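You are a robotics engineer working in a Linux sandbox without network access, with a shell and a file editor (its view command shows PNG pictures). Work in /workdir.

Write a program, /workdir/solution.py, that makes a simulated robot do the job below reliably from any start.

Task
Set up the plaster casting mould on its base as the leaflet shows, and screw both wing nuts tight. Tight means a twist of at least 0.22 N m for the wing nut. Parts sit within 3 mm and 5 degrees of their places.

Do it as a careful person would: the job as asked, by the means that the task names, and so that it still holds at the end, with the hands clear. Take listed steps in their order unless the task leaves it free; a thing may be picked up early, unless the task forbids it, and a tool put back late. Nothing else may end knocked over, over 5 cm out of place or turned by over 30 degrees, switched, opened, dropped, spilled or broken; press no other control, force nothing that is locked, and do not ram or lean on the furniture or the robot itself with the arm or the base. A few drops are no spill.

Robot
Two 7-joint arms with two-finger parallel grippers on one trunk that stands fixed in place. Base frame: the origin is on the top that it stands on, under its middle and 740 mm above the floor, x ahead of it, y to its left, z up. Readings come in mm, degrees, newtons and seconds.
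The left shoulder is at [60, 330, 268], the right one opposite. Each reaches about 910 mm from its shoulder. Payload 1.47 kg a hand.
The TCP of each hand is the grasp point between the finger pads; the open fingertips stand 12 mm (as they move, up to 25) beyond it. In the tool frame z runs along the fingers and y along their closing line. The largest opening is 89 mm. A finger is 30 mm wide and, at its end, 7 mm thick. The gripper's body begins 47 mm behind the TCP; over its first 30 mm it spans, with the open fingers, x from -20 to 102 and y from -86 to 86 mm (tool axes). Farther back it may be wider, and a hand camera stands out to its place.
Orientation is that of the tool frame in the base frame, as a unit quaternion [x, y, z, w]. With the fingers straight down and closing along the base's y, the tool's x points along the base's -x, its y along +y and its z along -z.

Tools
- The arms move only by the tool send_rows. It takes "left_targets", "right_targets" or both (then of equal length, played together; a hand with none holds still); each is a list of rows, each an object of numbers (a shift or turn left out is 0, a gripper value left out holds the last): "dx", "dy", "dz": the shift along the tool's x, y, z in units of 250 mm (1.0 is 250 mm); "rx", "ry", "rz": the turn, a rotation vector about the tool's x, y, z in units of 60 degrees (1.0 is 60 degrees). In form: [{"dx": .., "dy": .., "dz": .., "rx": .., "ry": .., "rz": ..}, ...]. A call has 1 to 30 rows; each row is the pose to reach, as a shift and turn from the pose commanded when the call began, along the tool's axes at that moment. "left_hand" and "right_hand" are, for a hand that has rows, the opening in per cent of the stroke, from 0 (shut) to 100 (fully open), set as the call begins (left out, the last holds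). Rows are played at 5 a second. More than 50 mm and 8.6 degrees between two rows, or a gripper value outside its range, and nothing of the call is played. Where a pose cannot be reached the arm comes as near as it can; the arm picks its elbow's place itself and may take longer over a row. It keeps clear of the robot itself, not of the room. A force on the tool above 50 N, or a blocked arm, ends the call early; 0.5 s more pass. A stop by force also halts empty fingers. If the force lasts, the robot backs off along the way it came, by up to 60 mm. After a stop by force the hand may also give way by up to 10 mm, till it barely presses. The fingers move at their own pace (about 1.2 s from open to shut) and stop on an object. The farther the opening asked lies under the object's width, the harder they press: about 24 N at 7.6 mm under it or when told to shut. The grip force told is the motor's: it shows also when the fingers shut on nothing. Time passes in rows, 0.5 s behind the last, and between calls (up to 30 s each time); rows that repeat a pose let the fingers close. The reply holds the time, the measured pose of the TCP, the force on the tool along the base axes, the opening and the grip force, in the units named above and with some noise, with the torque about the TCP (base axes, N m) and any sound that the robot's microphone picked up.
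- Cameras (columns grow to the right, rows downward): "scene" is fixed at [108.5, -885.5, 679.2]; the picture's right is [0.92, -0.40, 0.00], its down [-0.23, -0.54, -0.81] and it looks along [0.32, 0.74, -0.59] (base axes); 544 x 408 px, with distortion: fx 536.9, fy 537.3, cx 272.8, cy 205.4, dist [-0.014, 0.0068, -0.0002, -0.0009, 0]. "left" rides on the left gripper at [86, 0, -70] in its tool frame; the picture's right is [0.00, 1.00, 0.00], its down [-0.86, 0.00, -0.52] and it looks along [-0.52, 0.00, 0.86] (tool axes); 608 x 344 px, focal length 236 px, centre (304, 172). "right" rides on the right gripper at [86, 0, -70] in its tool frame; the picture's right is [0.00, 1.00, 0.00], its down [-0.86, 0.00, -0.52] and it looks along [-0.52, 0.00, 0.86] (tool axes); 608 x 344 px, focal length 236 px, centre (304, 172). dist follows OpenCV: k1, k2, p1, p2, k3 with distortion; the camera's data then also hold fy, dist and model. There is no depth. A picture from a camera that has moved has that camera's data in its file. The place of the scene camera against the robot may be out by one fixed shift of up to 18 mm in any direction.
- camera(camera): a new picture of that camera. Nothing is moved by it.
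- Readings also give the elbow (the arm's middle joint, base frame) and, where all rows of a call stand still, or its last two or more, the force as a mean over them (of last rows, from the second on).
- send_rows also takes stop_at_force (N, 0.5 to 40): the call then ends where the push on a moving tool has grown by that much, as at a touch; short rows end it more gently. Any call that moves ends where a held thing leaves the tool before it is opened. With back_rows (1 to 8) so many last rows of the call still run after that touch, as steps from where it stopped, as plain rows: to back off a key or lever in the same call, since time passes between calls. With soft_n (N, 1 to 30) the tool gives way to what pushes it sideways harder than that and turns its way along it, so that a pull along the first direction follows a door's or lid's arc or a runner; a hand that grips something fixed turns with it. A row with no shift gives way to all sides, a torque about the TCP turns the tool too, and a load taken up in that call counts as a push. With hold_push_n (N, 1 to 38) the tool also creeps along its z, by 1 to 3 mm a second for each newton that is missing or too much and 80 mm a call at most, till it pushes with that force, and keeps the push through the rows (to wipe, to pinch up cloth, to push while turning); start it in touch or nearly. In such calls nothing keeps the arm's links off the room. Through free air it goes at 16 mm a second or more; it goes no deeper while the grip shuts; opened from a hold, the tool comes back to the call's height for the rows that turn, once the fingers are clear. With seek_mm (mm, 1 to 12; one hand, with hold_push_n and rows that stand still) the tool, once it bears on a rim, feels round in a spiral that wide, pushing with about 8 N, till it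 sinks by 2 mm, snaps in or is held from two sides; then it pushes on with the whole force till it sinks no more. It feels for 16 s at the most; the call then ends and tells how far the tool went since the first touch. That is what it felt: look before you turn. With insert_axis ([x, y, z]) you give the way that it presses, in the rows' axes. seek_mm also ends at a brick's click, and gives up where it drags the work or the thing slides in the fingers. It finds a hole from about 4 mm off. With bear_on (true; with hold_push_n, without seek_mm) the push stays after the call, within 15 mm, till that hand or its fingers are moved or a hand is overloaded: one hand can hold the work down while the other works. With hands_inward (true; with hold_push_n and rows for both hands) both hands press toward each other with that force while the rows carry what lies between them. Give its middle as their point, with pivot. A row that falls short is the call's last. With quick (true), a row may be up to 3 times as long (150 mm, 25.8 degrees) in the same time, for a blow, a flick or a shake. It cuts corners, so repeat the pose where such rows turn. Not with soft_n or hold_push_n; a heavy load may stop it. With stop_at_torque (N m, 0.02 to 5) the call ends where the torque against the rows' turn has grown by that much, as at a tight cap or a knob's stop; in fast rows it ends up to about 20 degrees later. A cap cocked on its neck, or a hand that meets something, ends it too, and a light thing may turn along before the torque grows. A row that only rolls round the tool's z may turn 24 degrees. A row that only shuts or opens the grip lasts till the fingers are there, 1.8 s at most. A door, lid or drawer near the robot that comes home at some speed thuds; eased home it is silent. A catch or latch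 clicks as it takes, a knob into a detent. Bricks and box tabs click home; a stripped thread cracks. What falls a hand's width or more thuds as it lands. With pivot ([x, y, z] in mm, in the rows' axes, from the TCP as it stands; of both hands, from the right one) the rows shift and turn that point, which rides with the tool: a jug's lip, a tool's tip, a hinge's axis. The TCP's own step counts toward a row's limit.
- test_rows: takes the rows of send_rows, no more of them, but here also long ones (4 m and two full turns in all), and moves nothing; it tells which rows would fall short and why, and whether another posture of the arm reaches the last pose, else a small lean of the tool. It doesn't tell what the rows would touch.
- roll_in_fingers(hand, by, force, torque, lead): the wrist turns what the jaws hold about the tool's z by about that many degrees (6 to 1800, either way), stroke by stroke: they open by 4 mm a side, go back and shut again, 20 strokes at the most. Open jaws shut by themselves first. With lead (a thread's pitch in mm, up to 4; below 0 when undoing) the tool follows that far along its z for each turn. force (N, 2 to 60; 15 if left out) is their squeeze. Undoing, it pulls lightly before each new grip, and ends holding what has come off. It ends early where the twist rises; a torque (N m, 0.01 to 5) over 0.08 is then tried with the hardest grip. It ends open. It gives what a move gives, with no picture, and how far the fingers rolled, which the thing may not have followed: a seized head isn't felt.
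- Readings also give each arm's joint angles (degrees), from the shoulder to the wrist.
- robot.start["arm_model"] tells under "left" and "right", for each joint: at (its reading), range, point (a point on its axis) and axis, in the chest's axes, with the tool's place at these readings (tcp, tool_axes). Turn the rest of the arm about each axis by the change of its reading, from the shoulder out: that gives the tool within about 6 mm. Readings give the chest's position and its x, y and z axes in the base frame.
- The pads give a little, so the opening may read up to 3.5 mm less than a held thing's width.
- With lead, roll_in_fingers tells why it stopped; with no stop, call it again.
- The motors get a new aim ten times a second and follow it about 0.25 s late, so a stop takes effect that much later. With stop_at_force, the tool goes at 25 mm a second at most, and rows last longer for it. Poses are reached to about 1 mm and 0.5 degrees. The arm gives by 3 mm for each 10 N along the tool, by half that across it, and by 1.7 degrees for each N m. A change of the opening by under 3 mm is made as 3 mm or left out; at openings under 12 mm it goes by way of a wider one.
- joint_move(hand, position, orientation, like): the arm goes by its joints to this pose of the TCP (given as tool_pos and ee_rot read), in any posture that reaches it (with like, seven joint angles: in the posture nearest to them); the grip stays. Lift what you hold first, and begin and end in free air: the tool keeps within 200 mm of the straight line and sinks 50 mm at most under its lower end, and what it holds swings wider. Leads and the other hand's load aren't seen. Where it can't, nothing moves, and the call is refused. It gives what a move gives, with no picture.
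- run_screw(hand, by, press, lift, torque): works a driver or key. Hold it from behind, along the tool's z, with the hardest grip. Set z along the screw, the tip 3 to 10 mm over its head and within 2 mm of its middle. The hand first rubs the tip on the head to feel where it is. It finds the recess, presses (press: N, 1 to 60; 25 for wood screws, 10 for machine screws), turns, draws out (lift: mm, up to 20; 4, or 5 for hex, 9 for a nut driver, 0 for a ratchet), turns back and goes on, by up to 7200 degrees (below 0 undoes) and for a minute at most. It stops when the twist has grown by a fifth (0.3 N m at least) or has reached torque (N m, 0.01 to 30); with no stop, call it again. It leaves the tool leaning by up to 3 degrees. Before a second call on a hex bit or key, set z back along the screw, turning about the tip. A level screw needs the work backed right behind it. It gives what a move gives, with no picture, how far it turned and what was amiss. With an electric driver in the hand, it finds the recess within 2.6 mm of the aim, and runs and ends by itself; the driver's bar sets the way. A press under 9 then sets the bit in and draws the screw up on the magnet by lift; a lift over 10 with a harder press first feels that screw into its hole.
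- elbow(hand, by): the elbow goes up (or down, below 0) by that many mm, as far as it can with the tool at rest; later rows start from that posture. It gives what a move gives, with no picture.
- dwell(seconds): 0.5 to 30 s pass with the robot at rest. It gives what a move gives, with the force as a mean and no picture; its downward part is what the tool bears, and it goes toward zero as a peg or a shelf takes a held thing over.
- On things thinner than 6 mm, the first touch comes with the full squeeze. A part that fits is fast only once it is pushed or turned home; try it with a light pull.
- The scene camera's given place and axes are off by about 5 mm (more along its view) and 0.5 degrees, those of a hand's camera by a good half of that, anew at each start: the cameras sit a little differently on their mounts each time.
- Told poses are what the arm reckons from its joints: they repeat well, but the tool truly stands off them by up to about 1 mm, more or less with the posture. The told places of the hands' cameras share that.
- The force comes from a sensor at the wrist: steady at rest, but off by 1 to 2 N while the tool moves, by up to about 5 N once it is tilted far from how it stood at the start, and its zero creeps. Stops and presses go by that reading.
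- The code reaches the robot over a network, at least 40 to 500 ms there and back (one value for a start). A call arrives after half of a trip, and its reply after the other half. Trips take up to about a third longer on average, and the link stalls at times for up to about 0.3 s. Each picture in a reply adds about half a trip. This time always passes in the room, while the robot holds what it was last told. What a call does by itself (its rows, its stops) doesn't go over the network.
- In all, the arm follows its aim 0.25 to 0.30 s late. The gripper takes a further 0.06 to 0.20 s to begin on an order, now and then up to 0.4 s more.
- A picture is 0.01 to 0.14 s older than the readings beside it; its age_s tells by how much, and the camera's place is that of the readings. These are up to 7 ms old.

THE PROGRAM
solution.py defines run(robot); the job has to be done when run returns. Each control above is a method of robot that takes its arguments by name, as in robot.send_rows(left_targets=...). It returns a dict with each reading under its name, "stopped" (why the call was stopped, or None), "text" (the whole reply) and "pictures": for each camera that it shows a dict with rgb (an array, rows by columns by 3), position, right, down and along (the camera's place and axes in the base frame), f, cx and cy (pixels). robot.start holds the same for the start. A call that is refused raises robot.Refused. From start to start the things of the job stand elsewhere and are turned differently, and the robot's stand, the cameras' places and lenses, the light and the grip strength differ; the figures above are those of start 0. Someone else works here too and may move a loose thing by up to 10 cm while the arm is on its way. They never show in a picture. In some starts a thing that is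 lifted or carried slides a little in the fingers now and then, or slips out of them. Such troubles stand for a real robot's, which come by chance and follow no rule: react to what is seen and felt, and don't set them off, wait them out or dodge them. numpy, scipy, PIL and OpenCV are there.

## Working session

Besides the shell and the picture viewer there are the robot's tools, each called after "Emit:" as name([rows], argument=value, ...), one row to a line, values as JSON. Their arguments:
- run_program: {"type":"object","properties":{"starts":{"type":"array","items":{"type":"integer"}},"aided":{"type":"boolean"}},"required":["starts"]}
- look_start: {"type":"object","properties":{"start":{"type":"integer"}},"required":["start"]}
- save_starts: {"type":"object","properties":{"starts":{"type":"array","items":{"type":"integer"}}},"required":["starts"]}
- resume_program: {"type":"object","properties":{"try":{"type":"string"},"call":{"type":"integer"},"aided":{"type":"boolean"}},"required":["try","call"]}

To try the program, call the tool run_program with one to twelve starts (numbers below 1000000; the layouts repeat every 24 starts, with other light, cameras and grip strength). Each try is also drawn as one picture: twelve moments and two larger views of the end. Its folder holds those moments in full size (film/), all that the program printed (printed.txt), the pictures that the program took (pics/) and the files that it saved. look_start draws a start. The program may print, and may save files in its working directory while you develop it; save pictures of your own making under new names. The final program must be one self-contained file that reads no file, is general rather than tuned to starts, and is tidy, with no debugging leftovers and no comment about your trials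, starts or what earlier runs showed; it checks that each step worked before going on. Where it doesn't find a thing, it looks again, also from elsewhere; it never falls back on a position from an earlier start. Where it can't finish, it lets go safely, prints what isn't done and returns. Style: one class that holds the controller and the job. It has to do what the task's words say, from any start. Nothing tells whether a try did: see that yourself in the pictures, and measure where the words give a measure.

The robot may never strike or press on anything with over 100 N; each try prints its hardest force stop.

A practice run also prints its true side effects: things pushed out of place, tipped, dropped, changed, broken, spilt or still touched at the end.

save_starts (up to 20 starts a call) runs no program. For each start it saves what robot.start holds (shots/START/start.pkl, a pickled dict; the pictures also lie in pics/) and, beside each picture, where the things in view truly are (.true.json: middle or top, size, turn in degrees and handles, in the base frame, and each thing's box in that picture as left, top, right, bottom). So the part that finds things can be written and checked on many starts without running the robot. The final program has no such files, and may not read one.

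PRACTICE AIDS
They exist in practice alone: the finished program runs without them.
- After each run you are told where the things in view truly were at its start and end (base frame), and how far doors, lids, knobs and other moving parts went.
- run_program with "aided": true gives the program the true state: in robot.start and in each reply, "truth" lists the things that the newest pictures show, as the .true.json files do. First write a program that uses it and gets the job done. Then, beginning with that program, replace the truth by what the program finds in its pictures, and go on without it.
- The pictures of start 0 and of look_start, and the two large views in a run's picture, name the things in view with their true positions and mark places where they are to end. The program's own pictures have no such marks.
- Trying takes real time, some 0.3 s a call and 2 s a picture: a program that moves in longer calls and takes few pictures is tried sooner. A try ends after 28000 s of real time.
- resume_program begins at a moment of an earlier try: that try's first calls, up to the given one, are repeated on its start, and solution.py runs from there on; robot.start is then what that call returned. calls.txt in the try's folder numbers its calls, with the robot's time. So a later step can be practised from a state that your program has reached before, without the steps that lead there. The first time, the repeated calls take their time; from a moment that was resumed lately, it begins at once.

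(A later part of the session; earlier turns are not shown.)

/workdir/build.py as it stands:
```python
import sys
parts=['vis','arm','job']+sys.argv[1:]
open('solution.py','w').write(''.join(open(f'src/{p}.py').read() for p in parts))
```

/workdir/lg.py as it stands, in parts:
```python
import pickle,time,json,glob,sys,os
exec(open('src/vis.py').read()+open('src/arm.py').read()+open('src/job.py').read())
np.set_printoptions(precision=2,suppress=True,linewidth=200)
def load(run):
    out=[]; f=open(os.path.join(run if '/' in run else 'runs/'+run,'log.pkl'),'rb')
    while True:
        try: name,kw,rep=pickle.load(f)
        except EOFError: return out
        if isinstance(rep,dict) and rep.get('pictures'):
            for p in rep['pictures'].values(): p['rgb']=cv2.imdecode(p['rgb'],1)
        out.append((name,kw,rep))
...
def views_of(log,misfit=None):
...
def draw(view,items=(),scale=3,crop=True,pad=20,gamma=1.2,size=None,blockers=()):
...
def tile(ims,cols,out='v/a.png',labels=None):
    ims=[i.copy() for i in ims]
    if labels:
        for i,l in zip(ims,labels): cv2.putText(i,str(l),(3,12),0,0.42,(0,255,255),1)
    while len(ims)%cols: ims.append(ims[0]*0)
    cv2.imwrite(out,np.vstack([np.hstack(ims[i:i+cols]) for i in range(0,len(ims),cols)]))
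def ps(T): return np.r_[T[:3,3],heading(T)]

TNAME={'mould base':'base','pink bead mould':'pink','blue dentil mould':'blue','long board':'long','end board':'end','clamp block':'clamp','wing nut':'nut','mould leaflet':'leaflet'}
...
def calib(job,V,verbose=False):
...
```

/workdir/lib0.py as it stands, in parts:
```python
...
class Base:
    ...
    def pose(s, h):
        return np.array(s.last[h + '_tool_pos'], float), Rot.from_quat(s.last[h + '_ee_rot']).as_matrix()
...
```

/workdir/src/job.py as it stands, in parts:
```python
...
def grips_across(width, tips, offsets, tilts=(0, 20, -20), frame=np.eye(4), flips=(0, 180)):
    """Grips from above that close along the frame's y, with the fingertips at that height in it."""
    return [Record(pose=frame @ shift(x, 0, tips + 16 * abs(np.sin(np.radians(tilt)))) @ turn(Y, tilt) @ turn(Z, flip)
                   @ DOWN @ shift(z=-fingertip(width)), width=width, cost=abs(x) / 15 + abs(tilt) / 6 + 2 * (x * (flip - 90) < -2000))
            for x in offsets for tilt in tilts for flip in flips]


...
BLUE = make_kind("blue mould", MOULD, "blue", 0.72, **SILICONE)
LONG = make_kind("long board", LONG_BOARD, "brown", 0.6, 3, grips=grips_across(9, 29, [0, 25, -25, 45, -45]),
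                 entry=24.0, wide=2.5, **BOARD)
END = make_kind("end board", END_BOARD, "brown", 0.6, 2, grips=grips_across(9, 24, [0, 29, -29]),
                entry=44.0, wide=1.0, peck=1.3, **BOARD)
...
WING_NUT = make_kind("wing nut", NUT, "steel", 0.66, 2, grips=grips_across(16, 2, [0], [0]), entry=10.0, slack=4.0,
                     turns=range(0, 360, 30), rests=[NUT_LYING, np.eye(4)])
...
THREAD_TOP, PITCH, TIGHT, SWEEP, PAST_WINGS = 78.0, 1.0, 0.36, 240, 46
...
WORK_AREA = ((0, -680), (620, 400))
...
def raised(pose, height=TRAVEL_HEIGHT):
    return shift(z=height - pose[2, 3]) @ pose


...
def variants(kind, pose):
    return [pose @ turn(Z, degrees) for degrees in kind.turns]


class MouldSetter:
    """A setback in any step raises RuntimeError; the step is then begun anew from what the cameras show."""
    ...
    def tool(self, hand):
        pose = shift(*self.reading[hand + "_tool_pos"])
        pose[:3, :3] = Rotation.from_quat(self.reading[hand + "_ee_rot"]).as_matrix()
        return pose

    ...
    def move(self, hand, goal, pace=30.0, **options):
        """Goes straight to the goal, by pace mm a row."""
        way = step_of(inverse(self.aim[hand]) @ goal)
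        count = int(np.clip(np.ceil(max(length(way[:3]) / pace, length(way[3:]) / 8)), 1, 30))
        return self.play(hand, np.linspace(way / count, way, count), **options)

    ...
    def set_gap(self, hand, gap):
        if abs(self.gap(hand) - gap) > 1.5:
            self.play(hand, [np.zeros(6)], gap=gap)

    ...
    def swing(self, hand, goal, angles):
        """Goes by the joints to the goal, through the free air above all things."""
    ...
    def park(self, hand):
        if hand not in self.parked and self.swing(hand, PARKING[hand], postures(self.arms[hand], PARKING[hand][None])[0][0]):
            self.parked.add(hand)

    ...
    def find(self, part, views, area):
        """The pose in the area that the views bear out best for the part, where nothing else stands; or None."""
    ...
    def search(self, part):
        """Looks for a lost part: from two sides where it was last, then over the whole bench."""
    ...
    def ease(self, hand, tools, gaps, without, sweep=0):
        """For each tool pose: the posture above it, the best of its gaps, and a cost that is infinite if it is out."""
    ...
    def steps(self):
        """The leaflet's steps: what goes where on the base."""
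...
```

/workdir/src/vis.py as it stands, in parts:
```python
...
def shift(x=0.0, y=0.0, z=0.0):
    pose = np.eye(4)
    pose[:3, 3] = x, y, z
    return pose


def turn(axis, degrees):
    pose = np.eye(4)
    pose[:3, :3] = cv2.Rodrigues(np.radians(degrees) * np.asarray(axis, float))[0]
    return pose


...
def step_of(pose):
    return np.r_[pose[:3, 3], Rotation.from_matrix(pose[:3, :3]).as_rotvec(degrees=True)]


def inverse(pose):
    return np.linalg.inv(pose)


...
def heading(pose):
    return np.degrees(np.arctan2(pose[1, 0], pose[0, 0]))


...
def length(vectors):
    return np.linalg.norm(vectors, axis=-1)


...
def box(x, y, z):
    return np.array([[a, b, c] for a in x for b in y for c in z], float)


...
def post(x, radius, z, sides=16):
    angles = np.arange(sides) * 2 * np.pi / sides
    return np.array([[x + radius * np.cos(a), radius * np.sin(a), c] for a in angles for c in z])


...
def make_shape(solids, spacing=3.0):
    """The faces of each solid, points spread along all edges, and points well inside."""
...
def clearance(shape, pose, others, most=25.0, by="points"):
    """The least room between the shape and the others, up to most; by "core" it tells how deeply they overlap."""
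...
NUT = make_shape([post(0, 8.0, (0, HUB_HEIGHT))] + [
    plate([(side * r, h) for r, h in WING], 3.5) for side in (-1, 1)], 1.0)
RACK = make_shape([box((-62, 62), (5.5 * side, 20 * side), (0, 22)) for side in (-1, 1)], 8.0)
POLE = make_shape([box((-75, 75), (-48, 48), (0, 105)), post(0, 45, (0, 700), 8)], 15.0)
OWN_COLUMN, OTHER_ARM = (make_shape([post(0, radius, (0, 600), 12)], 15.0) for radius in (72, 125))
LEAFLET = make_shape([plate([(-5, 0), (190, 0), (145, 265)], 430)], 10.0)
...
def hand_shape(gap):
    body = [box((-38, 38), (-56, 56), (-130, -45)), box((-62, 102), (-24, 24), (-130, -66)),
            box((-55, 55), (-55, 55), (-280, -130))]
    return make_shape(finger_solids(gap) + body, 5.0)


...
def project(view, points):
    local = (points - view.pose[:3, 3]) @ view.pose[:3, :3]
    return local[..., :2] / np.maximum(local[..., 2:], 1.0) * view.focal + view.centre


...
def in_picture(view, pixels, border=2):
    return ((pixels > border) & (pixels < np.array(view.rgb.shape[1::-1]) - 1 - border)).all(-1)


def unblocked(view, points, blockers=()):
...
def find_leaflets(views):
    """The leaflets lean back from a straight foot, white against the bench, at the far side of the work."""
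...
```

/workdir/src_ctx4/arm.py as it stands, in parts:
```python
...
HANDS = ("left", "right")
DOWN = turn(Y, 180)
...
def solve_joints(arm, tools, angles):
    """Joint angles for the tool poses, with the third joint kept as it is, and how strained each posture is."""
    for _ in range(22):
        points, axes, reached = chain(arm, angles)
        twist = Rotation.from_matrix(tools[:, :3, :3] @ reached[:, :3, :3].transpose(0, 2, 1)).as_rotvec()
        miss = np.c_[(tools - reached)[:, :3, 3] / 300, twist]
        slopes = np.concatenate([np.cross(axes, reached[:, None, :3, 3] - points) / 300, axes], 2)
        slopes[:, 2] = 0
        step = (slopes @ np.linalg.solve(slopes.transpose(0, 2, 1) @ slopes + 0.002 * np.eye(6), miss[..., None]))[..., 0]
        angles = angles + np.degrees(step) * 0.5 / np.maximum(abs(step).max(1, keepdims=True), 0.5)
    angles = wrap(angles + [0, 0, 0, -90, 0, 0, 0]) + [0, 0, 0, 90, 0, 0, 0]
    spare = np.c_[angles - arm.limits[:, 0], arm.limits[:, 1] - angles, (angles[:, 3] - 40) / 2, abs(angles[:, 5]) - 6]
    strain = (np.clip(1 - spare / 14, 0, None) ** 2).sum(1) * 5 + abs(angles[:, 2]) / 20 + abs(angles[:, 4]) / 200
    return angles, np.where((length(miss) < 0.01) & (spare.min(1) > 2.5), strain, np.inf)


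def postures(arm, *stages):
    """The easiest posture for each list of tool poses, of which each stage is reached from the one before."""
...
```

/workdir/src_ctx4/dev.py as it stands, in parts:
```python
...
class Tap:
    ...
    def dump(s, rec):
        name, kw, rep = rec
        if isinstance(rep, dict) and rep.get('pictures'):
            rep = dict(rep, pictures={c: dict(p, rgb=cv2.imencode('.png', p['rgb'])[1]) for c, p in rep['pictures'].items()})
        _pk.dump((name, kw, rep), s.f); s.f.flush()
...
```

```bash
cd /workdir && cat >> lg.py <<'EOF'

def staged(run):
    """a job after take_stock, cached"""
    log=load(run); job,V=views_of(log); job.overview=V[:6]; f='data/stock_%s.pk'%os.path.basename(run)
    if not os.path.exists(f):
        calib(job,V)
        job.fixtures=[(LEAFLET,p) for p in find_leaflets(V[:6])]
        job.base.pose=job.find(job.base,V[:6],WORK_AREA)
        for part in job.parts: part.pose=job.find(part,V[:6],WORK_AREA)
        pickle.dump((job.misfit,[p for s,p in job.fixtures],job.base.pose,[p.pose for p in job.parts]),open(f,'wb'))
    job.misfit,leaf,job.base.pose,P=pickle.load(open(f,'rb'))
    for v in V: v.pose=v.told@job.misfit[v.hand]
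    for p,q in zip(job.parts,P): p.pose=q
    job.fixtures=[(LEAFLET,p) for p in leaf]+[(RACK, raised(p.pose, 0)) for p in job.parts if p.kind in (LONG, END) and p.pose is not None]
    return job,V
EOF
cat > t27.py <<'EOF'
from lg import *
for run in sorted(glob.glob('runs/01[45]_*'))[int(sys.argv[1])::2]: staged(run)
EOF
(python t27.py 0 &) ; python t27.py 1; sleep 20
cat > t28.py <<'EOF'
from lg import *
for run,kind in [('014_start0',BLUE),('015_start43',BLUE),('015_start29',WING_NUT),('015_start30',WING_NUT),('015_start38',WING_NUT),('015_start44',WING_NUT),('015_start46',WING_NUT)]:
    job,V=staged(run); print(run,'base',ps(job.base.pose))
    for act,k,seat in job.steps():
        if k is not kind: continue
        part=[p for p in job.parts if p.kind is kind][0]
        print('  parts',[ps(p.pose).round() for p in job.parts if p.kind is kind],'seat',ps(job.base.pose@seat).round(),'r',[length((job.base.pose@seat)[:2,3]-job.arms[h].points[0,:2]).round() for h in HANDS])
        goals=variants(kind,job.base.pose@seat); sweep=SWEEP*(kind is WING_NUT)
        for h in HANDS:
            tools=np.array([shift(z=kind.slack)@g@gr.pose for gr in kind.grips[:2] for g in goals])
            print('    ',h,'post',postures(job.arms[h],*[tools@turn(Z,d) for d in range(sweep,-1,-40)],np.array([raised(t) for t in tools]))[1][:12].round(),'ease',job.ease(h,tools,[[kind.grips[0].width+4]]*len(tools),part,sweep)[2][:12].round())
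            if kind is BLUE:
                tools=np.array([part.pose@gr.pose for gr in kind.grips])
                print('        take',job.ease(h,tools,[[69,60,54]]*len(tools),part)[2].round())
EOF
python t28.py
```

```text
014_start0 base [ 243.42 -126.9     0.04  101.41]
  parts [array([120., 147.,   0.,  25.])] seat [ 272. -121.   18.  101.] r [np.float64(498.0), np.float64(297.0)]
     left post [0. 1. 1. 0.] ease [2. 4. 4. 2.]
        take [inf inf inf inf inf inf inf inf inf inf inf inf inf inf inf inf inf inf]
     right post [0. 0. 0. 0.] ease [2. 2. 2. 2.]
        take [inf inf inf inf inf inf inf inf inf inf inf inf inf inf inf inf inf inf]
015_start43 base [ 247.85 -122.79   -0.02  104.72]
  parts [array([ 56., 139.,   0.,  60.])] seat [ 276. -115.   18.  105.] r [np.float64(495.0), np.float64(304.0)]
     left post [0. 3. 3. 0.] ease [2. 5. 5. 2.]
        take [inf inf inf inf inf inf inf inf inf inf inf inf inf inf inf inf inf inf]
     right post [0. 0. 0. 0.] ease [2. 2. 2. 2.]
        take [inf inf inf inf inf inf inf inf inf inf inf inf inf inf inf inf inf inf]
015_start29 base [ 235.16 -199.19   -0.     91.94]
  parts [array([ 377., -120.,    8., -155.]), array([482., -52.,   8.,  46.])] seat [ 239. -312.   78.   92.] r [np.float64(667.0), np.float64(180.0)]
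     left post [inf inf inf  1.  1.  1.  2. inf inf inf inf inf] ease [inf inf inf inf inf inf inf inf inf inf inf inf]
     right post [inf inf inf inf inf inf inf inf inf inf inf inf] ease [inf inf inf inf inf inf inf inf inf inf inf inf]
  parts [array([ 377., -120.,    8., -155.]), array([482., -52.,   8.,  46.])] seat [231. -86.  78. -88.] r [np.float64(450.0), np.float64(298.0)]
     left post [ 0. inf inf inf inf inf inf inf inf  2.  0.  0.] ease [ 3. inf inf inf inf inf inf inf inf  6.  3.  4.]
     right post [inf 17.  0.  0.  0. 18. inf inf inf inf inf inf] ease [inf 21.  3.  4.  3. 22. inf inf inf inf inf inf]
015_start30 base [224.79 -50.91  -0.08 158.19]
  parts [array([ 342., -234.,    8.,  169.]), array([ 479.,   88.,    8., -148.])] seat [330. -93.  78. 158.] r [np.float64(502.0), np.float64(359.0)]
     left post [inf 17.  0.  0.  0. inf inf inf inf inf inf inf] ease [inf 20.  3.  4.  3. inf inf inf inf inf inf inf]
     right post [inf inf inf inf inf  0.  0.  0. 18. inf inf inf] ease [inf inf inf inf inf  4.  3.  4. 21. inf inf inf]
  parts [array([ 342., -234.,    8.,  169.]), array([ 479.,   88.,    8., -148.])] seat [120.  -9.  78. -22.] r [np.float64(344.0), np.float64(327.0)]
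     left post [inf inf inf inf inf inf 19.  0.  0.  0. 17. inf] ease [inf inf inf inf inf inf inf inf inf inf inf inf]
     right post [ 0.  0.  0.  3. inf inf inf inf inf inf inf inf] ease [inf inf inf inf inf inf inf inf inf inf inf inf]
015_start38 base [ 293.37 -255.21   -0.03   88.09]
  parts [array([  79., -244.,    8.,   94.]), array([407., -57.,   8., 162.])] seat [ 290. -368.   78.   88.] r [np.float64(735.0), np.float64(233.0)]
     left post [inf inf inf inf inf inf inf inf inf inf inf inf] ease [inf inf inf inf inf inf inf inf inf inf inf inf]
     right post [inf inf inf inf inf 19.  5.  5.  5. 19. inf inf] ease [inf inf inf inf inf 23.  8.  8.  8. 23. inf inf]
  parts [array([  79., -244.,    8.,   94.]), array([407., -57.,   8., 162.])] seat [ 297. -142.   78.  -92.] r [np.float64(528.0), np.float64(302.0)]
     left post [ 0. inf inf inf inf inf inf inf inf 17.  0.  0.] ease [ 3. inf inf inf inf inf inf inf inf 21.  3.  4.]
     right post [20.  0.  0.  0.  4. inf inf inf inf inf inf inf] ease [23.  4.  3.  4.  7. inf inf inf inf inf inf inf]
015_start44 base [ 282.23 -174.2     0.02  100.39]
  parts [array([412.,  68.,   8.,  52.]), array([112., -84.,   8., 133.])] seat [ 303. -285.   78.  100.] r [np.float64(661.0), np.float64(247.0)]
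     left post [inf inf inf  0.  0.  0.  4. inf inf inf inf inf] ease [inf inf inf  4.  4.  4.  8. inf inf inf inf inf]
     right post [inf inf inf inf inf 18.  1.  1.  1. 18. inf inf] ease [inf inf inf inf inf 21.  5.  5.  5. 21. inf inf]
  parts [array([412.,  68.,   8.,  52.]), array([112., -84.,   8., 133.])] seat [262. -63.  78. -80.] r [np.float64(442.0), np.float64(335.0)]
     left post [ 0. inf inf inf inf inf inf inf inf  1.  0.  0.] ease [ 4. inf inf inf inf inf inf inf inf  4.  3.  4.]
     right post [inf  0.  0.  0.  2. inf inf inf inf inf inf inf] ease [inf  4.  3.  4.  5. inf inf inf inf inf inf inf]
015_start46 base [ 207.46 -117.06   -0.02   82.28]
  parts [array([389., 127.,   8.,  66.]), array([ 383.,   -3.,    8., -147.])] seat [ 192. -229.   78.   82.] r [np.float64(575.0), np.float64(166.0)]
     left post [inf inf inf  3.  0.  0.  0. inf inf inf inf inf] ease [inf inf inf inf inf inf inf inf inf inf inf inf]
     right post [inf inf inf inf inf inf inf inf inf inf inf inf] ease [inf inf inf inf inf inf inf inf inf inf inf inf]
  parts [array([389., 127.,   8.,  66.]), array([ 383.,   -3.,    8., -147.])] seat [223.  -5.  78. -98.] r [np.float64(373.0), np.float64(363.0)]
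     left post [ 0. 18. inf inf inf inf inf inf inf inf  0.  0.] ease [ 3. 22. inf inf inf inf inf inf inf inf  3.  4.]
     right post [inf inf  0.  0.  0.  3. inf inf inf inf inf inf] ease [inf inf  3.  4.  3.  7. inf inf inf inf inf inf]
```

```bash
cd /workdir && cat runs/02[4-9]*/printed.txt 2>/dev/null | head -40; ls runs | tail -3; cat > t29.py <<'EOF'
from lg import *
job,V=staged('014_start0'); arm=job.arms['right']
print(arm.points,arm.axes,arm.limits,arm.at,arm.tool[:3,3])
for z in (33,60,103,150,190,210):
  print('z',z,end=' ')
  for r in (120,150,166,180,195,215,240):
    T=shift(60+r,-330,z)@turn(Z,180)@DOWN
    a,s=postures(arm,T[None]); print('r%d J4=%.0f J2=%.0f J6=%.0f s=%.0f|'%(r,a[0][3],a[0][1],a[0][5],s[0]),end=' ')
  print()
EOF
python t29.py
```

```text
021_start5
022_start5
023_start5
[[  60.  -330.   268. ]
 [  60.  -330.   268. ]
 [  23.9 -240.3  544.6]
 [  66.2 -267.9  559.1]
 [ 349.3 -475.6  554.6]
 [ 349.3 -475.6  554.6]
 [ 408.6 -523.1  457.6]] [[ 0.    0.    1.  ]
 [ 0.93  0.37  0.  ]
 [-0.12  0.31  0.94]
 [ 0.58  0.79 -0.18]
 [ 0.76 -0.61 -0.23]
 [ 0.62  0.78 -0.  ]
 [-0.    0.   -1.  ]] [[-175.  175.]
 [-116.  118.]
 [-175.  175.]
 [  -3.  181.]
 [-175.  175.]
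 [ -95.  178.]
 [-175.  175.]] [-68.08 -19.27  33.44 119.75  10.76  76.74 141.32] [ 408.6 -523.1  307.8]
z 33 r120 J4=203 J2=-115 J6=93 s=inf| r150 J4=194 J2=-60 J6=46 s=inf| r166 J4=190 J2=-47 J6=37 s=inf| r180 J4=187 J2=-39 J6=32 s=inf| r195 J4=184 J2=-32 J6=29 s=inf| r215 J4=178 J2=-29 J6=31 s=5| r240 J4=175 J2=-19 J6=24 s=2| 
z 60 r120 J4=199 J2=-115 J6=96 s=inf| r150 J4=192 J2=-72 J6=60 s=inf| r166 J4=188 J2=-59 J6=51 s=inf| r180 J4=186 J2=-50 J6=45 s=inf| r195 J4=183 J2=-43 J6=40 s=inf| r215 J4=177 J2=-40 J6=43 s=5| r240 J4=174 J2=-27 J6=33 s=1| 
z 103 r120 J4=189 J2=-100 J6=91 s=inf| r150 J4=186 J2=-78 J6=72 s=inf| r166 J4=183 J2=-68 J6=65 s=inf| r180 J4=181 J2=-61 J6=60 s=inf| r195 J4=177 J2=-63 J6=65 s=5| r215 J4=176 J2=-46 J6=50 s=2| r240 J4=171 J2=-37 J6=46 s=1| 
z 150 r120 J4=181 J2=-93 J6=92 s=inf| r150 J4=178 J2=-78 J6=80 s=3| r166 J4=176 J2=-71 J6=75 s=2| r180 J4=175 J2=-65 J6=71 s=2| r195 J4=173 J2=-60 J6=67 s=1| r215 J4=170 J2=-52 J6=62 s=0| r240 J4=167 J2=-44 J6=58 s=0| 
z 190 r120 J4=173 J2=-88 J6=95 s=1| r150 J4=171 J2=-77 J6=86 s=0| r166 J4=170 J2=-71 J6=81 s=0| r180 J4=169 J2=-66 J6=78 s=0| r195 J4=167 J2=-61 J6=74 s=0| r215 J4=165 J2=-55 J6=70 s=0| r240 J4=161 J2=-47 J6=66 s=0| 
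z 210 r120 J4=169 J2=-86 J6=96 s=0| r150 J4=168 J2=-76 J6=88 s=0| r166 J4=166 J2=-70 J6=84 s=0| r180 J4=165 J2=-66 J6=81 s=0| r195 J4=164 J2=-61 J6=78 s=0| r215 J4=162 J2=-55 J6=74 s=0| r240 J4=159 J2=-48 J6=70 s=0| 
```

```bash
cd /workdir && cat > t29.py <<'EOF'
from lg import *
job,V=staged('014_start0'); arm=job.arms['right']
for seed in [(60,0,70),(60,60,70),(60,-60,70),(80,60,70),(80,-60,70),(100,60,70),(100,-60,70),(0,180,-40),(0,170,-60)]:
 import lg; lg.POSTURE_SEEDS=(seed,); print(seed)
 for z in (33,103):
  print('   z',z,end=' ')
  for r in (150,166,190,215):
    T=shift(60+r,-330,z)@turn(Z,180)@DOWN
    a,s=postures(arm,T[None]); print('r%d %s s=%.0f|'%(r,a[0].round().astype(int).tolist(),s[0]),end=' ')
  print()
EOF
python t29.py
```

```text
(60, 0, 70)
   z 33 r150 [-19, -68, 60, 190, 64, 64, -29] s=inf| r166 [-27, -58, 60, 186, 63, 56, -33] s=inf| r190 [-35, -47, 60, 181, 60, 47, -36] s=inf| r215 [-41, -37, 60, 176, 56, 39, -35] s=5| 
   z 103 r150 [-52, -115, 60, 179, 60, 115, -51] s=inf| r166 [-52, -103, 60, 177, 61, 105, -49] s=6| r190 [-52, -89, 60, 174, 60, 92, -47] s=5| r215 [-53, -75, 60, 170, 58, 80, -45] s=4| 
(60, 60, 70)
   z 33 r150 [-19, -68, 60, 190, 64, 64, -29] s=inf| r166 [-27, -58, 60, 186, 63, 56, -33] s=inf| r190 [-35, -47, 60, 181, 60, 47, -36] s=inf| r215 [-41, -37, 60, 176, 56, 39, -35] s=5| 
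   z 103 r150 [-52, -115, 60, 179, 60, 115, -51] s=inf| r166 [-52, -103, 60, 177, 61, 105, -49] s=6| r190 [-52, -89, 60, 174, 60, 92, -47] s=5| r215 [-90, -141, 60, 165, 79, 146, -67] s=inf| 
(60, -60, 70)
   z 33 r150 [-19, -68, 60, 190, 64, 64, -29] s=inf| r166 [-27, -58, 60, 186, 63, 56, -33] s=inf| r190 [-35, -47, 60, 181, 60, 47, -36] s=inf| r215 [-41, -37, 60, 176, 56, 39, -35] s=5| 
   z 103 r150 [-52, -115, 60, 179, 60, 115, -51] s=inf| r166 [-52, -103, 60, 177, 61, 105, -49] s=6| r190 [-52, -89, 60, 174, 60, 92, -47] s=5| r215 [-53, -75, 60, 170, 58, 80, -45] s=4| 
(80, 60, 70)
   z 33 r150 [-28, -88, 80, 188, 80, 86, -36] s=inf| r166 [-38, -83, 80, 184, 80, 82, -41] s=inf| r190 [-48, -75, 80, 178, 80, 76, -46] s=8| r215 [-55, -66, 80, 173, 77, 68, -48] s=5| 
   z 103 r150 [-50, -136, 80, 181, 76, 135, -53] s=inf| r166 [-55, -134, 80, 179, 78, 134, -56] s=inf| r190 [-61, -130, 80, 175, 80, 130, -58] s=inf| r215 [-72, -153, 80, 170, 90, 152, -61] s=inf| 
(80, -60, 70)
   z 33 r150 [-28, -88, 80, 188, 80, 86, -36] s=inf| r166 [-38, -83, 80, 184, 80, 82, -41] s=inf| r190 [-48, -75, 80, 178, 80, 76, -46] s=8| r215 [-55, -66, 80, 173, 77, 68, -48] s=5| 
   z 103 r150 [-51, -137, 80, 181, 76, 136, -54] s=inf| r166 [-55, -133, 80, 179, 78, 133, -55] s=inf| r190 [-70, -160, 80, 173, 87, 160, -62] s=inf| r215 [-72, -149, 80, 170, 89, 149, -61] s=inf| 
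(100, 60, 70)
   z 33 r150 [-152, 88, 100, 188, -80, 86, 36] s=inf| r166 [-142, 83, 100, 184, -80, 82, 41] s=inf| r190 [-132, 75, 100, 178, -80, 76, 46] s=9| r215 [-125, 66, 100, 173, -77, 68, 48] s=6| 
   z 103 r150 [-127, 141, 100, 181, -76, 140, 56] s=inf| r166 [-123, 138, 100, 178, -78, 138, 58] s=inf| r190 [-110, 159, 100, 173, -87, 158, 63] s=inf| r215 [-108, 149, 100, 170, -89, 149, 61] s=inf| 
(100, -60, 70)
   z 33 r150 [-152, 88, 100, 188, -80, 86, 36] s=inf| r166 [-142, 83, 100, 184, -80, 82, 41] s=inf| r190 [-132, 75, 100, 178, -80, 76, 46] s=9| r215 [-125, 66, 100, 173, -77, 68, 48] s=6| 
   z 103 r150 [-115, 169, 100, 178, -79, 168, 65] s=inf| r166 [-113, 166, 100, 176, -83, 165, 64] s=inf| r190 [-110, 159, 100, 173, -87, 158, 63] s=inf| r215 [-107, 153, 100, 170, -91, 152, 61] s=inf| 
(0, 180, -40)
   z 33 r150 [0, -6, 0, 163, -180, -23, 180] s=inf| r166 [0, -3, 0, 160, -180, -23, 180] s=inf| r190 [0, 1, 0, 155, -180, -24, 180] s=inf| r215 [0, 4, 0, 150, -180, -25, 180] s=inf| 
   z 103 r150 [0, -21, 0, 160, -180, -40, 180] s=inf| r166 [0, -17, 0, 157, -180, -40, 180] s=inf| r190 [0, -12, 0, 153, -180, -39, 180] s=inf| r215 [0, -7, 0, 148, -180, -39, 180] s=inf| 
(0, 170, -60)
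   z 33 r150 [0, -6, 0, 163, -180, -23, 180] s=inf| r166 [0, -3, 0, 160, -180, -23, 180] s=inf| r190 [0, 1, 0, 155, -180, -24, 180] s=inf| r215 [0, 4, 0, 150, -180, -25, 180] s=inf| 
   z 103 r150 [0, -21, 0, 160, -180, -40, 180] s=inf| r166 [0, -17, 0, 157, -180, -40, 180] s=inf| r190 [0, -12, 0, 153, -180, -39, 180] s=inf| r215 [0, -7, 0, 148, -180, -39, 180] s=inf| 
```

```bash
cd /workdir && cat > src/x_reach.py <<'EOF'
import re
np.set_printoptions(precision=1,suppress=True,linewidth=200)
def run(robot):
    global POSTURE_SEEDS
    job=MouldSetter(robot)
    def test(hand,steps):
        rows=[dict(zip(("dx","dy","dz","rx","ry","rz"),(np.array(s)/np.repeat([250,60],3)).tolist())) for s in steps]
        t=robot.test_rows(**{hand+'_targets':rows})['text']
        m=re.search(r'\(row (\d+): ([^;]*);',t)
        return (int(m.group(1)),m.group(2)[-40:]) if m else (99,'')
    for h in HANDS: job.set_gap(h,46)
    S0=POSTURE_SEEDS
    def go(hand,g,seeds):
        global POSTURE_SEEDS
        POSTURE_SEEDS=S0; job.park(HANDS[hand=='left'])
        POSTURE_SEEDS=seeds
        a,st=postures(job.arms[hand],g[None]); POSTURE_SEEDS=S0
        ok=np.isfinite(st[0]) and job.swing(hand,g,a[0])
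        print(hand,g[:2,3],round(heading(g)),'ok',ok,a[0].round(),np.round(job.reading[hand+'_joint angles']),end=' ')
        return ok
    az=np.degrees(np.arctan2(101,132))
    for seeds in (((0,0,70),),((30,0,70),),((-30,0,70),)):
        if go('right',shift(192,-229,210)@turn(Z,az+180+120)@DOWN,seeds):
            g=raised(job.aim['right'],101)
            print(job.move('right',g),step_of(inverse(g)@job.tool('right')),np.round(job.reading['right_joint angles']))
            for k in range(4):
                g=g@turn(Z,60); print('    ',job.move('right',g),step_of(inverse(g)@job.tool('right')),np.round(job.reading['right_joint angles']),job.reading['stopped'])
    for hand,az in (('right',79),('left',-80)):
        for yaw in (200,240,270,300):
            if go(hand,shift(120,-9,210)@turn(Z,yaw+90)@DOWN,((0,0,70),)):
                print([test(hand,[[0,0,27.5*k,0,0,0] for k in (1,2,3,4)]+[[0,0,110,0,0,s*d] for d in range(10,251,10)]) for s in (1,-1)])
                break
            print()
    for p,y0 in (((120,147),25),((56,139),60)):
      for yaw in (y0,y0+180):
        for hand,seeds in (('left',((0,0,70),)),('left',((15,160,-40),(-15,-160,-40))),('right',((0,0,70),))):
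            if go(hand,shift(*p,210)@turn(Z,yaw)@DOWN,seeds): print(test(hand,[[0,0,18*k,0,0,0] for k in range(1,11)]))
            else: print()
EOF
python build.py x_reach
```

```text
(no output)
```

Emit:
run_program(starts=[46], aided=true)

```text
start 46: the program ran to its end; ended at 78 s after 41 calls; force stops 0; side effects: none; picture: runs/024_start46/film.png
truly, at the start (base frame, mm): mould base middle [207.0, -118.0, 44.0], turned 82.0 degrees; pink bead mould middle [406.0, 243.0, 10.0], turned 63.0 degrees; blue dentil mould middle [119.0, 163.0, 10.0], turned 99.0 degrees; long board middle [417.0, -165.0, 31.0], turned -90.0 degrees; long board middle [457.0, -165.0, 31.0], turned -90.0 degrees; long board middle [497.0, -165.0, 31.0], turned -90.0 degrees; end board middle [280.0, -354.0, 28.0], turned 0.0 degrees; clamp block middle [437.0, -322.0, 27.0], turned -95.0 degrees; end board middle [280.0, -396.0, 28.0], turned 0.0 degrees; clamp block middle [393.0, -443.0, 27.0], turned -145.0 degrees; wing nut middle [399.0, 122.0, 8.0], turned 68.0 degrees; wing nut middle [378.0, 4.0, 8.0], turned -150.0 degrees; mould leaflet middle [615.0, -155.0, 133.0], turned -90.0 degrees
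truly, at the end (base frame, mm): mould base middle [207.0, -118.0, 44.0], turned 82.0 degrees; pink bead mould middle [406.0, 243.0, 10.0], turned 63.0 degrees; long board middle [417.0, -165.0, 31.0], turned -90.0 degrees; long board middle [457.0, -165.0, 31.0], turned -90.0 degrees; long board middle [497.0, -165.0, 31.0], turned -90.0 degrees; end board middle [280.0, -354.0, 28.0], turned 0.0 degrees; clamp block middle [437.0, -322.0, 27.0], turned -95.0 degrees; end board middle [280.0, -396.0, 28.0], turned 0.0 degrees; clamp block middle [393.0, -443.0, 27.0], turned -145.0 degrees; wing nut middle [399.0, 122.0, 8.0], turned 68.0 degrees; wing nut middle [378.0, 4.0, 8.0], turned -150.0 degrees; dimmer knob middle [320.0, 294.0, 7.0], turned -90.0 degrees; dimmer knob middle [260.0, 294.0, 7.0], turned -90.0 degrees; grid frame middle [363.0, 494.0, 4.0], turned -90.0 degrees; cover plate middle [447.0, 487.0, 10.0], turned -90.0 degrees; dimmer knob middle [320.0, 240.0, 7.0], turned -90.0 degrees
e [ 0.1 -0.2 -0.4 -0.  -0.1  0.3] [ 66. -78. -41. 181. -42.  77.  90.] None
     True [-0.1 -0.1  0.3 -0.1 -0.1  0.1] [ 66. -78. -42. 181. -42.  77. 150.] None
right [ 192. -229.] 157 ok False [ -10.  -83.   30.  164.   30.   97. -159.] [ 77. -79. -26. 165. -26.  93. 152.] right [ 192. -229.] 157 ok True [ 84. -83. -30. 164. -30.  97. -81.] [ 82. -82. -29. 164. -29.  96. -82.] True [0.7 0.3 0.  0.1 0.1 0.2] [ 71. -81. -46. 180. -46.  81. -86.]
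     True [-0.4  0.2  0.5 -0.1 -0.1 -0.1] [ 67. -78. -42. 181. -42.  77. -30.] None
     True [ 0.2  0.6  0.3  0.  -0.   0.2] [ 66. -78. -41. 181. -42.  77.  30.] None
     True [ 0.5  0.2  0.3 -0.  -0.1 -0.1] [ 66. -78. -42. 181. -42.  77.  90.] None
     True [ 0.  -0.3 -0.5 -0.1 -0.1  0.2] [ 66. -78. -42. 181. -42.  77. 150.] None
right [120.  -9.] 110 ok True [ 79. -27.   0. 146.  -0.  61. -31.] [ 78. -27.   1. 146.   1.  61. -31.] [(99, ''), (25, ', 2, 7 at its end (1 is at the shoulder)')]
left [120.  -9.] 110 ok True [  80.  -23.    0.  143.   -0.   61. -170.] [  79.  -24.    1.  143.    0.   60. -170.] [(11, 't 1, 7 at its end (1 is at the shoulder)'), (99, '')]
left [120. 147.] -155 ok True [ 72. -62.   0. 164.  -0.  78. -83.] [ 72. -62.  -0. 164.   0.  78. -83.] (99, '')
left [120. 147.] -155 ok False [  51.  -24.   15.  143. -173.  -61.   86.] [ 72. -62.  -0. 164.   0.  78. -83.] 
right [120. 147.] -155 ok False [  83.    3.    0.  116.    0.   61. -122.] [-56.  -6.  -4. 106.  -0.  79.   0.] 
left [120. 147.] 25 ok True [ 72. -62.   0. 164.  -0.  78.  97.] [ 69. -62.   3. 164.   2.  78.  94.] (99, '')
left [120. 147.] 25 ok False [  51.  -24.   15.  143. -173.  -61.  -94.] [ 69. -62.   3. 164.   2.  78.  94.] 
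right [120. 147.] 25 ok False [ 83.   3.   0. 116.   0.  61.  58.] [-56.  -6.  -4. 106.  -0.  79.   0.] 
left [ 56. 139.] -120 ok True [ 91. -63.   0. 164.  -0.  78. -29.] [ 90. -63.   1. 164.   1.  78. -30.] (99, '')
left [ 56. 139.] -120 ok False [  70.  -25.   15.  143. -173.  -61.  140.] [ 90. -63.   1. 164.   1.  78. -30.] 
right [ 56. 139.] -120 ok False [  90.    1.    0.  119.    0.   60. -150.] [-56.  -6.  -4. 106.  -0.  79.   0.] 
left [ 56. 139.] 60 ok True [ 91. -63.   0. 164.  -0.  78. 151.] [ 87. -63.   4. 164.   3.  79. 148.] (9, 't 4, 7 at its end (1 is at the shoulder)')
left [ 56. 139.] 60 ok False [  70.  -25.   15.  143. -173.  -61.  -40.] [ 87. -63.   4. 164.   3.  79. 148.] 
right [ 56. 139.] 60 ok False [ 90.   1.   0. 119.   0.  60.  30.] [-56.  -6.  -4. 106.  -0.  79.   0.]
```

```bash
cd /workdir && cat > t30.py <<'EOF'
from lg import *
job,V=staged('015_start30')
ims=[]
for v in V[:12]:
    if in_picture(v,project(v,np.array([[30,0,60.]])),0)[0]:
        ims.append(draw(v,[(POLE,np.eye(4))],1,False))
tile(ims[:4],2)
EOF
python t30.py
```

```text
(no output)
```

View /workdir/v/a.png

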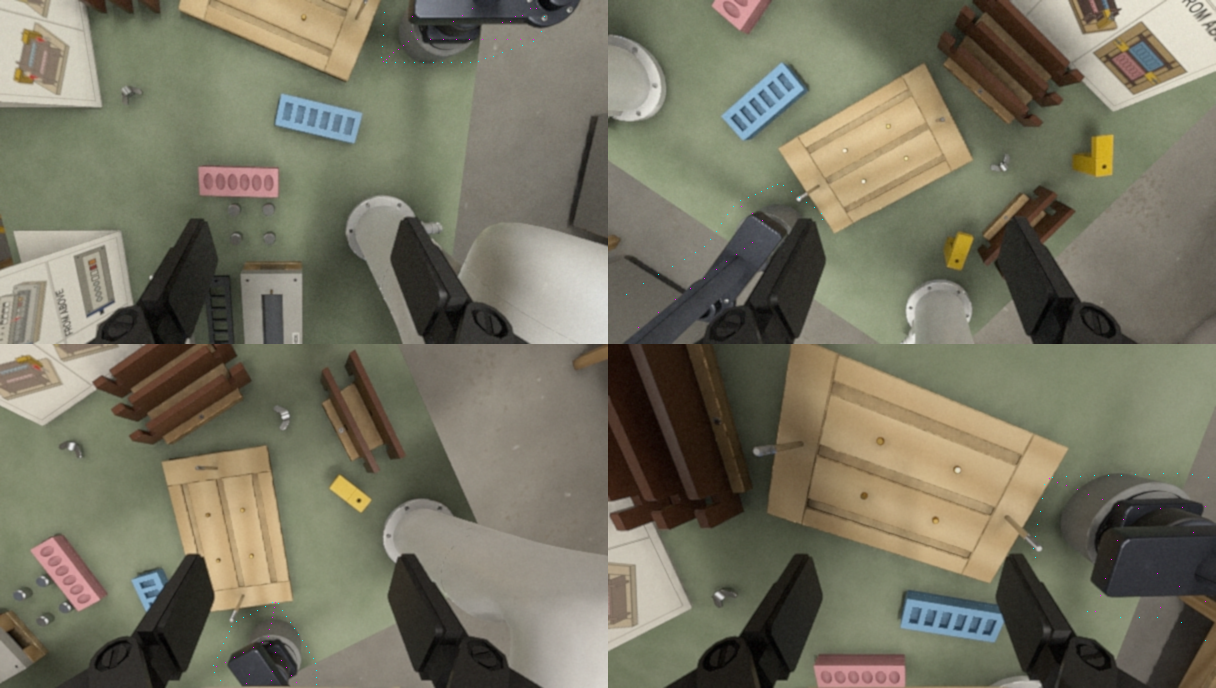

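```bash
cd /workdir && ls shots/0 shots/0/pics; cat > t31.py <<'EOF'
from lg import *
for s in range(24):
    T={}
    for f in glob.glob('shots/%d/pics/*.true.json'%s):
        d=json.load(open(f)); d=d if isinstance(d,list) else d.get('things',d)
        for t in d: T[(t['name'],tuple(t['centre']))]=t
    for r in glob.glob('runs/01[45]_*'):
        if int(r.split('start')[1])%24==s:
            for n,kw,rep in load(r):
                if n=='camera':
                    for t in rep['truth']: T[(t['name'],tuple(t['centre']))]=t
    out=[]
    for t in T.values():
        if t['name'] in TNAME and TNAME[t['name']] not in('base','leaflet'):
            c=np.array(t['centre'][:2]); d=[length(c-(60,330)),length(c-(60,-330)),length(c)]
            if min(d[:2])<215 or d[2]<150: out.append('%s %s yaw%.0f d=%s'%(TNAME[t['name']],c,t['yaw'],np.round(d)))
    print(s,len(set(k for k in T if k[0] in TNAME)),out)
EOF
python t31.py
```

```text
shots/0:
pics
start.pkl

shots/0/pics:
000_left.json
000_left.png
000_left.true.json
000_right.json
000_right.png
000_right.true.json
000_scene.json
000_scene.png
000_scene.true.json
0 13 ['blue [120. 146.] yaw-155 d=[194. 480. 189.]']
1 13 ['blue [116.  84.] yaw-173 d=[252. 418. 143.]']
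2 13 []
3 13 ['blue [191. 204.] yaw175 d=[182. 550. 279.]', 'clamp [ 222. -261.] yaw-18 d=[613. 176. 343.]']
4 13 ['blue [168. 244.] yaw-173 d=[138. 584. 296.]']
5 13 []
6 13 ['clamp [ 192. -254.] yaw23 d=[599. 152. 318.]']
7 13 []
8 13 []
9 13 ['blue [187. 220.] yaw89 d=[168. 564. 289.]']
10 13 []
11 13 []
12 13 []
13 12 ['blue [141. 140.] yaw108 d=[207. 477. 199.]']
14 13 ['nut [  90. -243.] yaw97 d=[574.  92. 259.]']
15 13 ['blue [ 55. 107.] yaw-163 d=[223. 437. 120.]']
16 12 []
17 13 []
18 13 ['blue [ 99. 151.] yaw-89 d=[183. 483. 181.]']
19 13 ['blue [ 55. 140.] yaw-119 d=[190. 470. 150.]']
20 13 ['clamp [ 220. -433.] yaw-169 d=[780. 190. 486.]', 'nut [120. -78.] yaw132 d=[412. 259. 143.]']
21 13 []
22 13 ['blue [119. 163.] yaw99 d=[177. 497. 202.]']
23 13 []
```

```bash
cd /workdir && python - <<'EOF'
s=open('src/arm.py').read()
s=s.replace("""    spare = np.c_[angles - arm.limits[:, 0], arm.limits[:, 1] - angles, (angles[:, 3] - 40) / 2, abs(angles[:, 5]) - 6]
""","""    spare = np.c_[arm.limits[:, 1] - angles, angles - arm.limits[:, 0], (angles[:, 3] - 40) / 2, abs(angles[:, 5]) - 6]
    spare[:, 3] += 7 - abs(angles[:, 2]) / 10  # the arm folds this much further by swinging its elbow aside
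""")
open('src/arm.py','w').write(s)
s=open('src/vis.py').read()
s=s.replace("POLE = make_shape([box((-75, 75), (-48, 48), (0, 105)), post(0, 45, (0, 700), 8)], 15.0)","POLE = make_shape([post(20, 52, (0, 105), 12), post(0, 35, (0, 700), 8)], 15.0)")
s=s.replace("for radius in (72, 125))","for radius in (64, 125))")
s=s.replace("box((-55, 55), (-55, 55), (-280, -130))]","post(0, 58, (-280, -130), 10)]")
open('src/vis.py','w').write(s)
EOF
cat > t32.py <<'EOF'
from lg import *
job,V=staged('015_start38')
nut=shift(90,-243,0)@turn(Z,97)
def scan(frame,width,tips,offs=(0,)):
  for h in HANDS:
   for x in offs:
    for flip in (0,180):
        tilts=np.arange(-60,61,15)
        tools=np.array([frame@grips_across(width,tips,[x],[t],flips=(flip,))[0].pose for t in tilts])
        a,s=postures(job.arms[h],tools,np.array([raised(t) for t in tools])); a1,s1=postures(job.arms[h],tools)
        room=[clearance(hand_shape(width+7),t,job.body[h]) for t in tools]
        print('  ',h,x,flip,' '.join('%3d:%3.0f/%3.0f/%3.0f'%v for v in zip(tilts,s1,s,room)))
print('nut tips'); scan(nut@turn(Z,90),36,2)
print('nut axis'); scan(nut,20,2)
print('mould 4'); scan(shift(168,244,0)@turn(Z,7),47,8,(25,))
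print('clamp 6'); scan(shift(192,-254,0)@turn(Z,23),24,34,(0,))
ims=[]
for v in V[:12]:
    if in_picture(v,project(v,np.array([[90,-243,6.]])),0)[0] and unblocked(v,np.array([[90,-243,6.]]))[0]:
        ims.append(draw(v,[(make_shape([post(0,63,(0,12),24)],3),shift(60,-330)),(NUT,nut@shift(0,10,8)@turn(X,90))],size=(400,400)))
tile(ims[:6],3)
EOF
python t32.py
```

```text
nut tips
   left 0 0 -60:  0/  1/-21 -45:  0/  0/-22 -30:  0/  0/-24 -15:  0/  0/-32   0:  0/  0/-17  15:  0/  0/-19  30:  0/  0/-42  45:  0/  0/-47  60:  0/  1/-24
   left 0 180 -60:  0/  1/-21 -45:  0/  0/-22 -30:  0/  0/-24 -15:  0/  0/-32   0:  0/  0/-17  15:  0/  0/-19  30:  0/  0/-42  45:  0/  0/-47  60:  0/  1/-24
   right 0 0 -60:  0/  0/  1 -45:  0/  0/ -2 -30:  2/  2/ -3 -15:inf/inf/-13   0:inf/inf/-24  15:inf/inf/-34  30:inf/inf/-32  45:  4/  4/-26  60:inf/inf/-13
   right 0 180 -60:  3/inf/  1 -45:  3/  5/ -2 -30:  2/  2/ -5 -15:inf/inf/-13   0:inf/inf/-24  15:inf/inf/-34  30:inf/inf/-32  45:  3/  3/-26  60:  0/  1/-13
nut axis
   left 0 0 -60:inf/inf/-47 -45:inf/inf/-37 -30:inf/inf/-115 -15:  0/  0/-117   0:  0/  0/-21  15:  0/  0/-30  30:  3/  3/-26  45:  0/inf/ -9  60:  0/  0/-26
   left 0 180 -60:inf/inf/-47 -45:inf/inf/-37 -30:inf/inf/-115 -15:  2/  5/-117   0:  2/  5/-21  15:  2/  5/-30  30:  3/inf/-26  45:  2/inf/ -9  60:  2/  4/-26
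   right 0 0 -60:  2/inf/-33 -45:inf/inf/-40 -30:inf/inf/-44 -15:inf/inf/-37   0:inf/inf/-24  15:inf/inf/-22  30:  3/  5/ -8  45:inf/inf/ -9  60:  3/inf/-26
   right 0 180 -60:inf/inf/-33 -45:inf/inf/-40 -30:inf/inf/-44 -15:inf/inf/-37   0:inf/inf/-24  15:inf/inf/ -4  30:  0/  0/  9  45:  0/  0/ -9  60:  0/  0/-26
mould 4
   left 25 0 -60:  2/inf/-17 -45:inf/inf/-20 -30:inf/inf/-20 -15:inf/inf/ -9   0:inf/inf/ 15  15:  1/  1/ 17  30:  1/  1/ 25  45:  4/inf/ 25  60:  2/inf/ 25
   left 25 180 -60:inf/inf/-17 -45:inf/inf/-20 -30:inf/inf/-20 -15:inf/inf/ -9   0:inf/inf/ 25  15:  1/  1/ 25  30:  0/  0/ 25  45:  0/  0/ 25  60:  0/  0/ 25
   right 25 0 -60:  0/  1/-49 -45:  0/  1/-35 -30:  0/  0/-29 -15:  0/  0/-38   0:  0/  0/-24  15:  0/  0/-33  30:  0/  0/-14  45:  1/  3/  8  60:inf/inf/ 11
   right 25 180 -60:  0/  1/-49 -45:  0/  1/-35 -30:  0/  0/-29 -15:  0/  0/-38   0:  0/  0/-24  15:  0/  0/-10  30:  0/  0/  5  45:  1/  3/  8  60:inf/inf/ 11
clamp 6
   left 0 0 -60:  1/  2/-12 -45:  0/  0/-10 -30:  0/  0/-21 -15:  0/  0/-37   0:  0/  0/-28  15:  0/  0/-21  30:  0/  0/ -9  45:  0/  0/ 14  60:  0/  1/ 15
   left 0 180 -60:  1/  2/-12 -45:  0/  0/-21 -30:  0/  0/-21 -15:  0/  0/-37   0:  0/  0/-28  15:  0/  0/ -5  30:  0/  0/ 13  45:  0/  0/ 14  60:  0/  1/ 15
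   right 0 0 -60:inf/inf/-48 -45:inf/inf/-34 -30:inf/inf/-39 -15:inf/inf/-34   0:inf/inf/-13  15:  3/  5/ 13  30:  3/  5/ 25  45:inf/inf/ 25  60:  3/inf/ 25
   right 0 180 -60:inf/inf/-48 -45:inf/inf/-34 -30:inf/inf/-39 -15:inf/inf/-34   0:inf/inf/ 25  15:  0/  0/ 25  30:  0/  0/ 25  45:  0/  0/ 25  60:  0/  0/ 25
```

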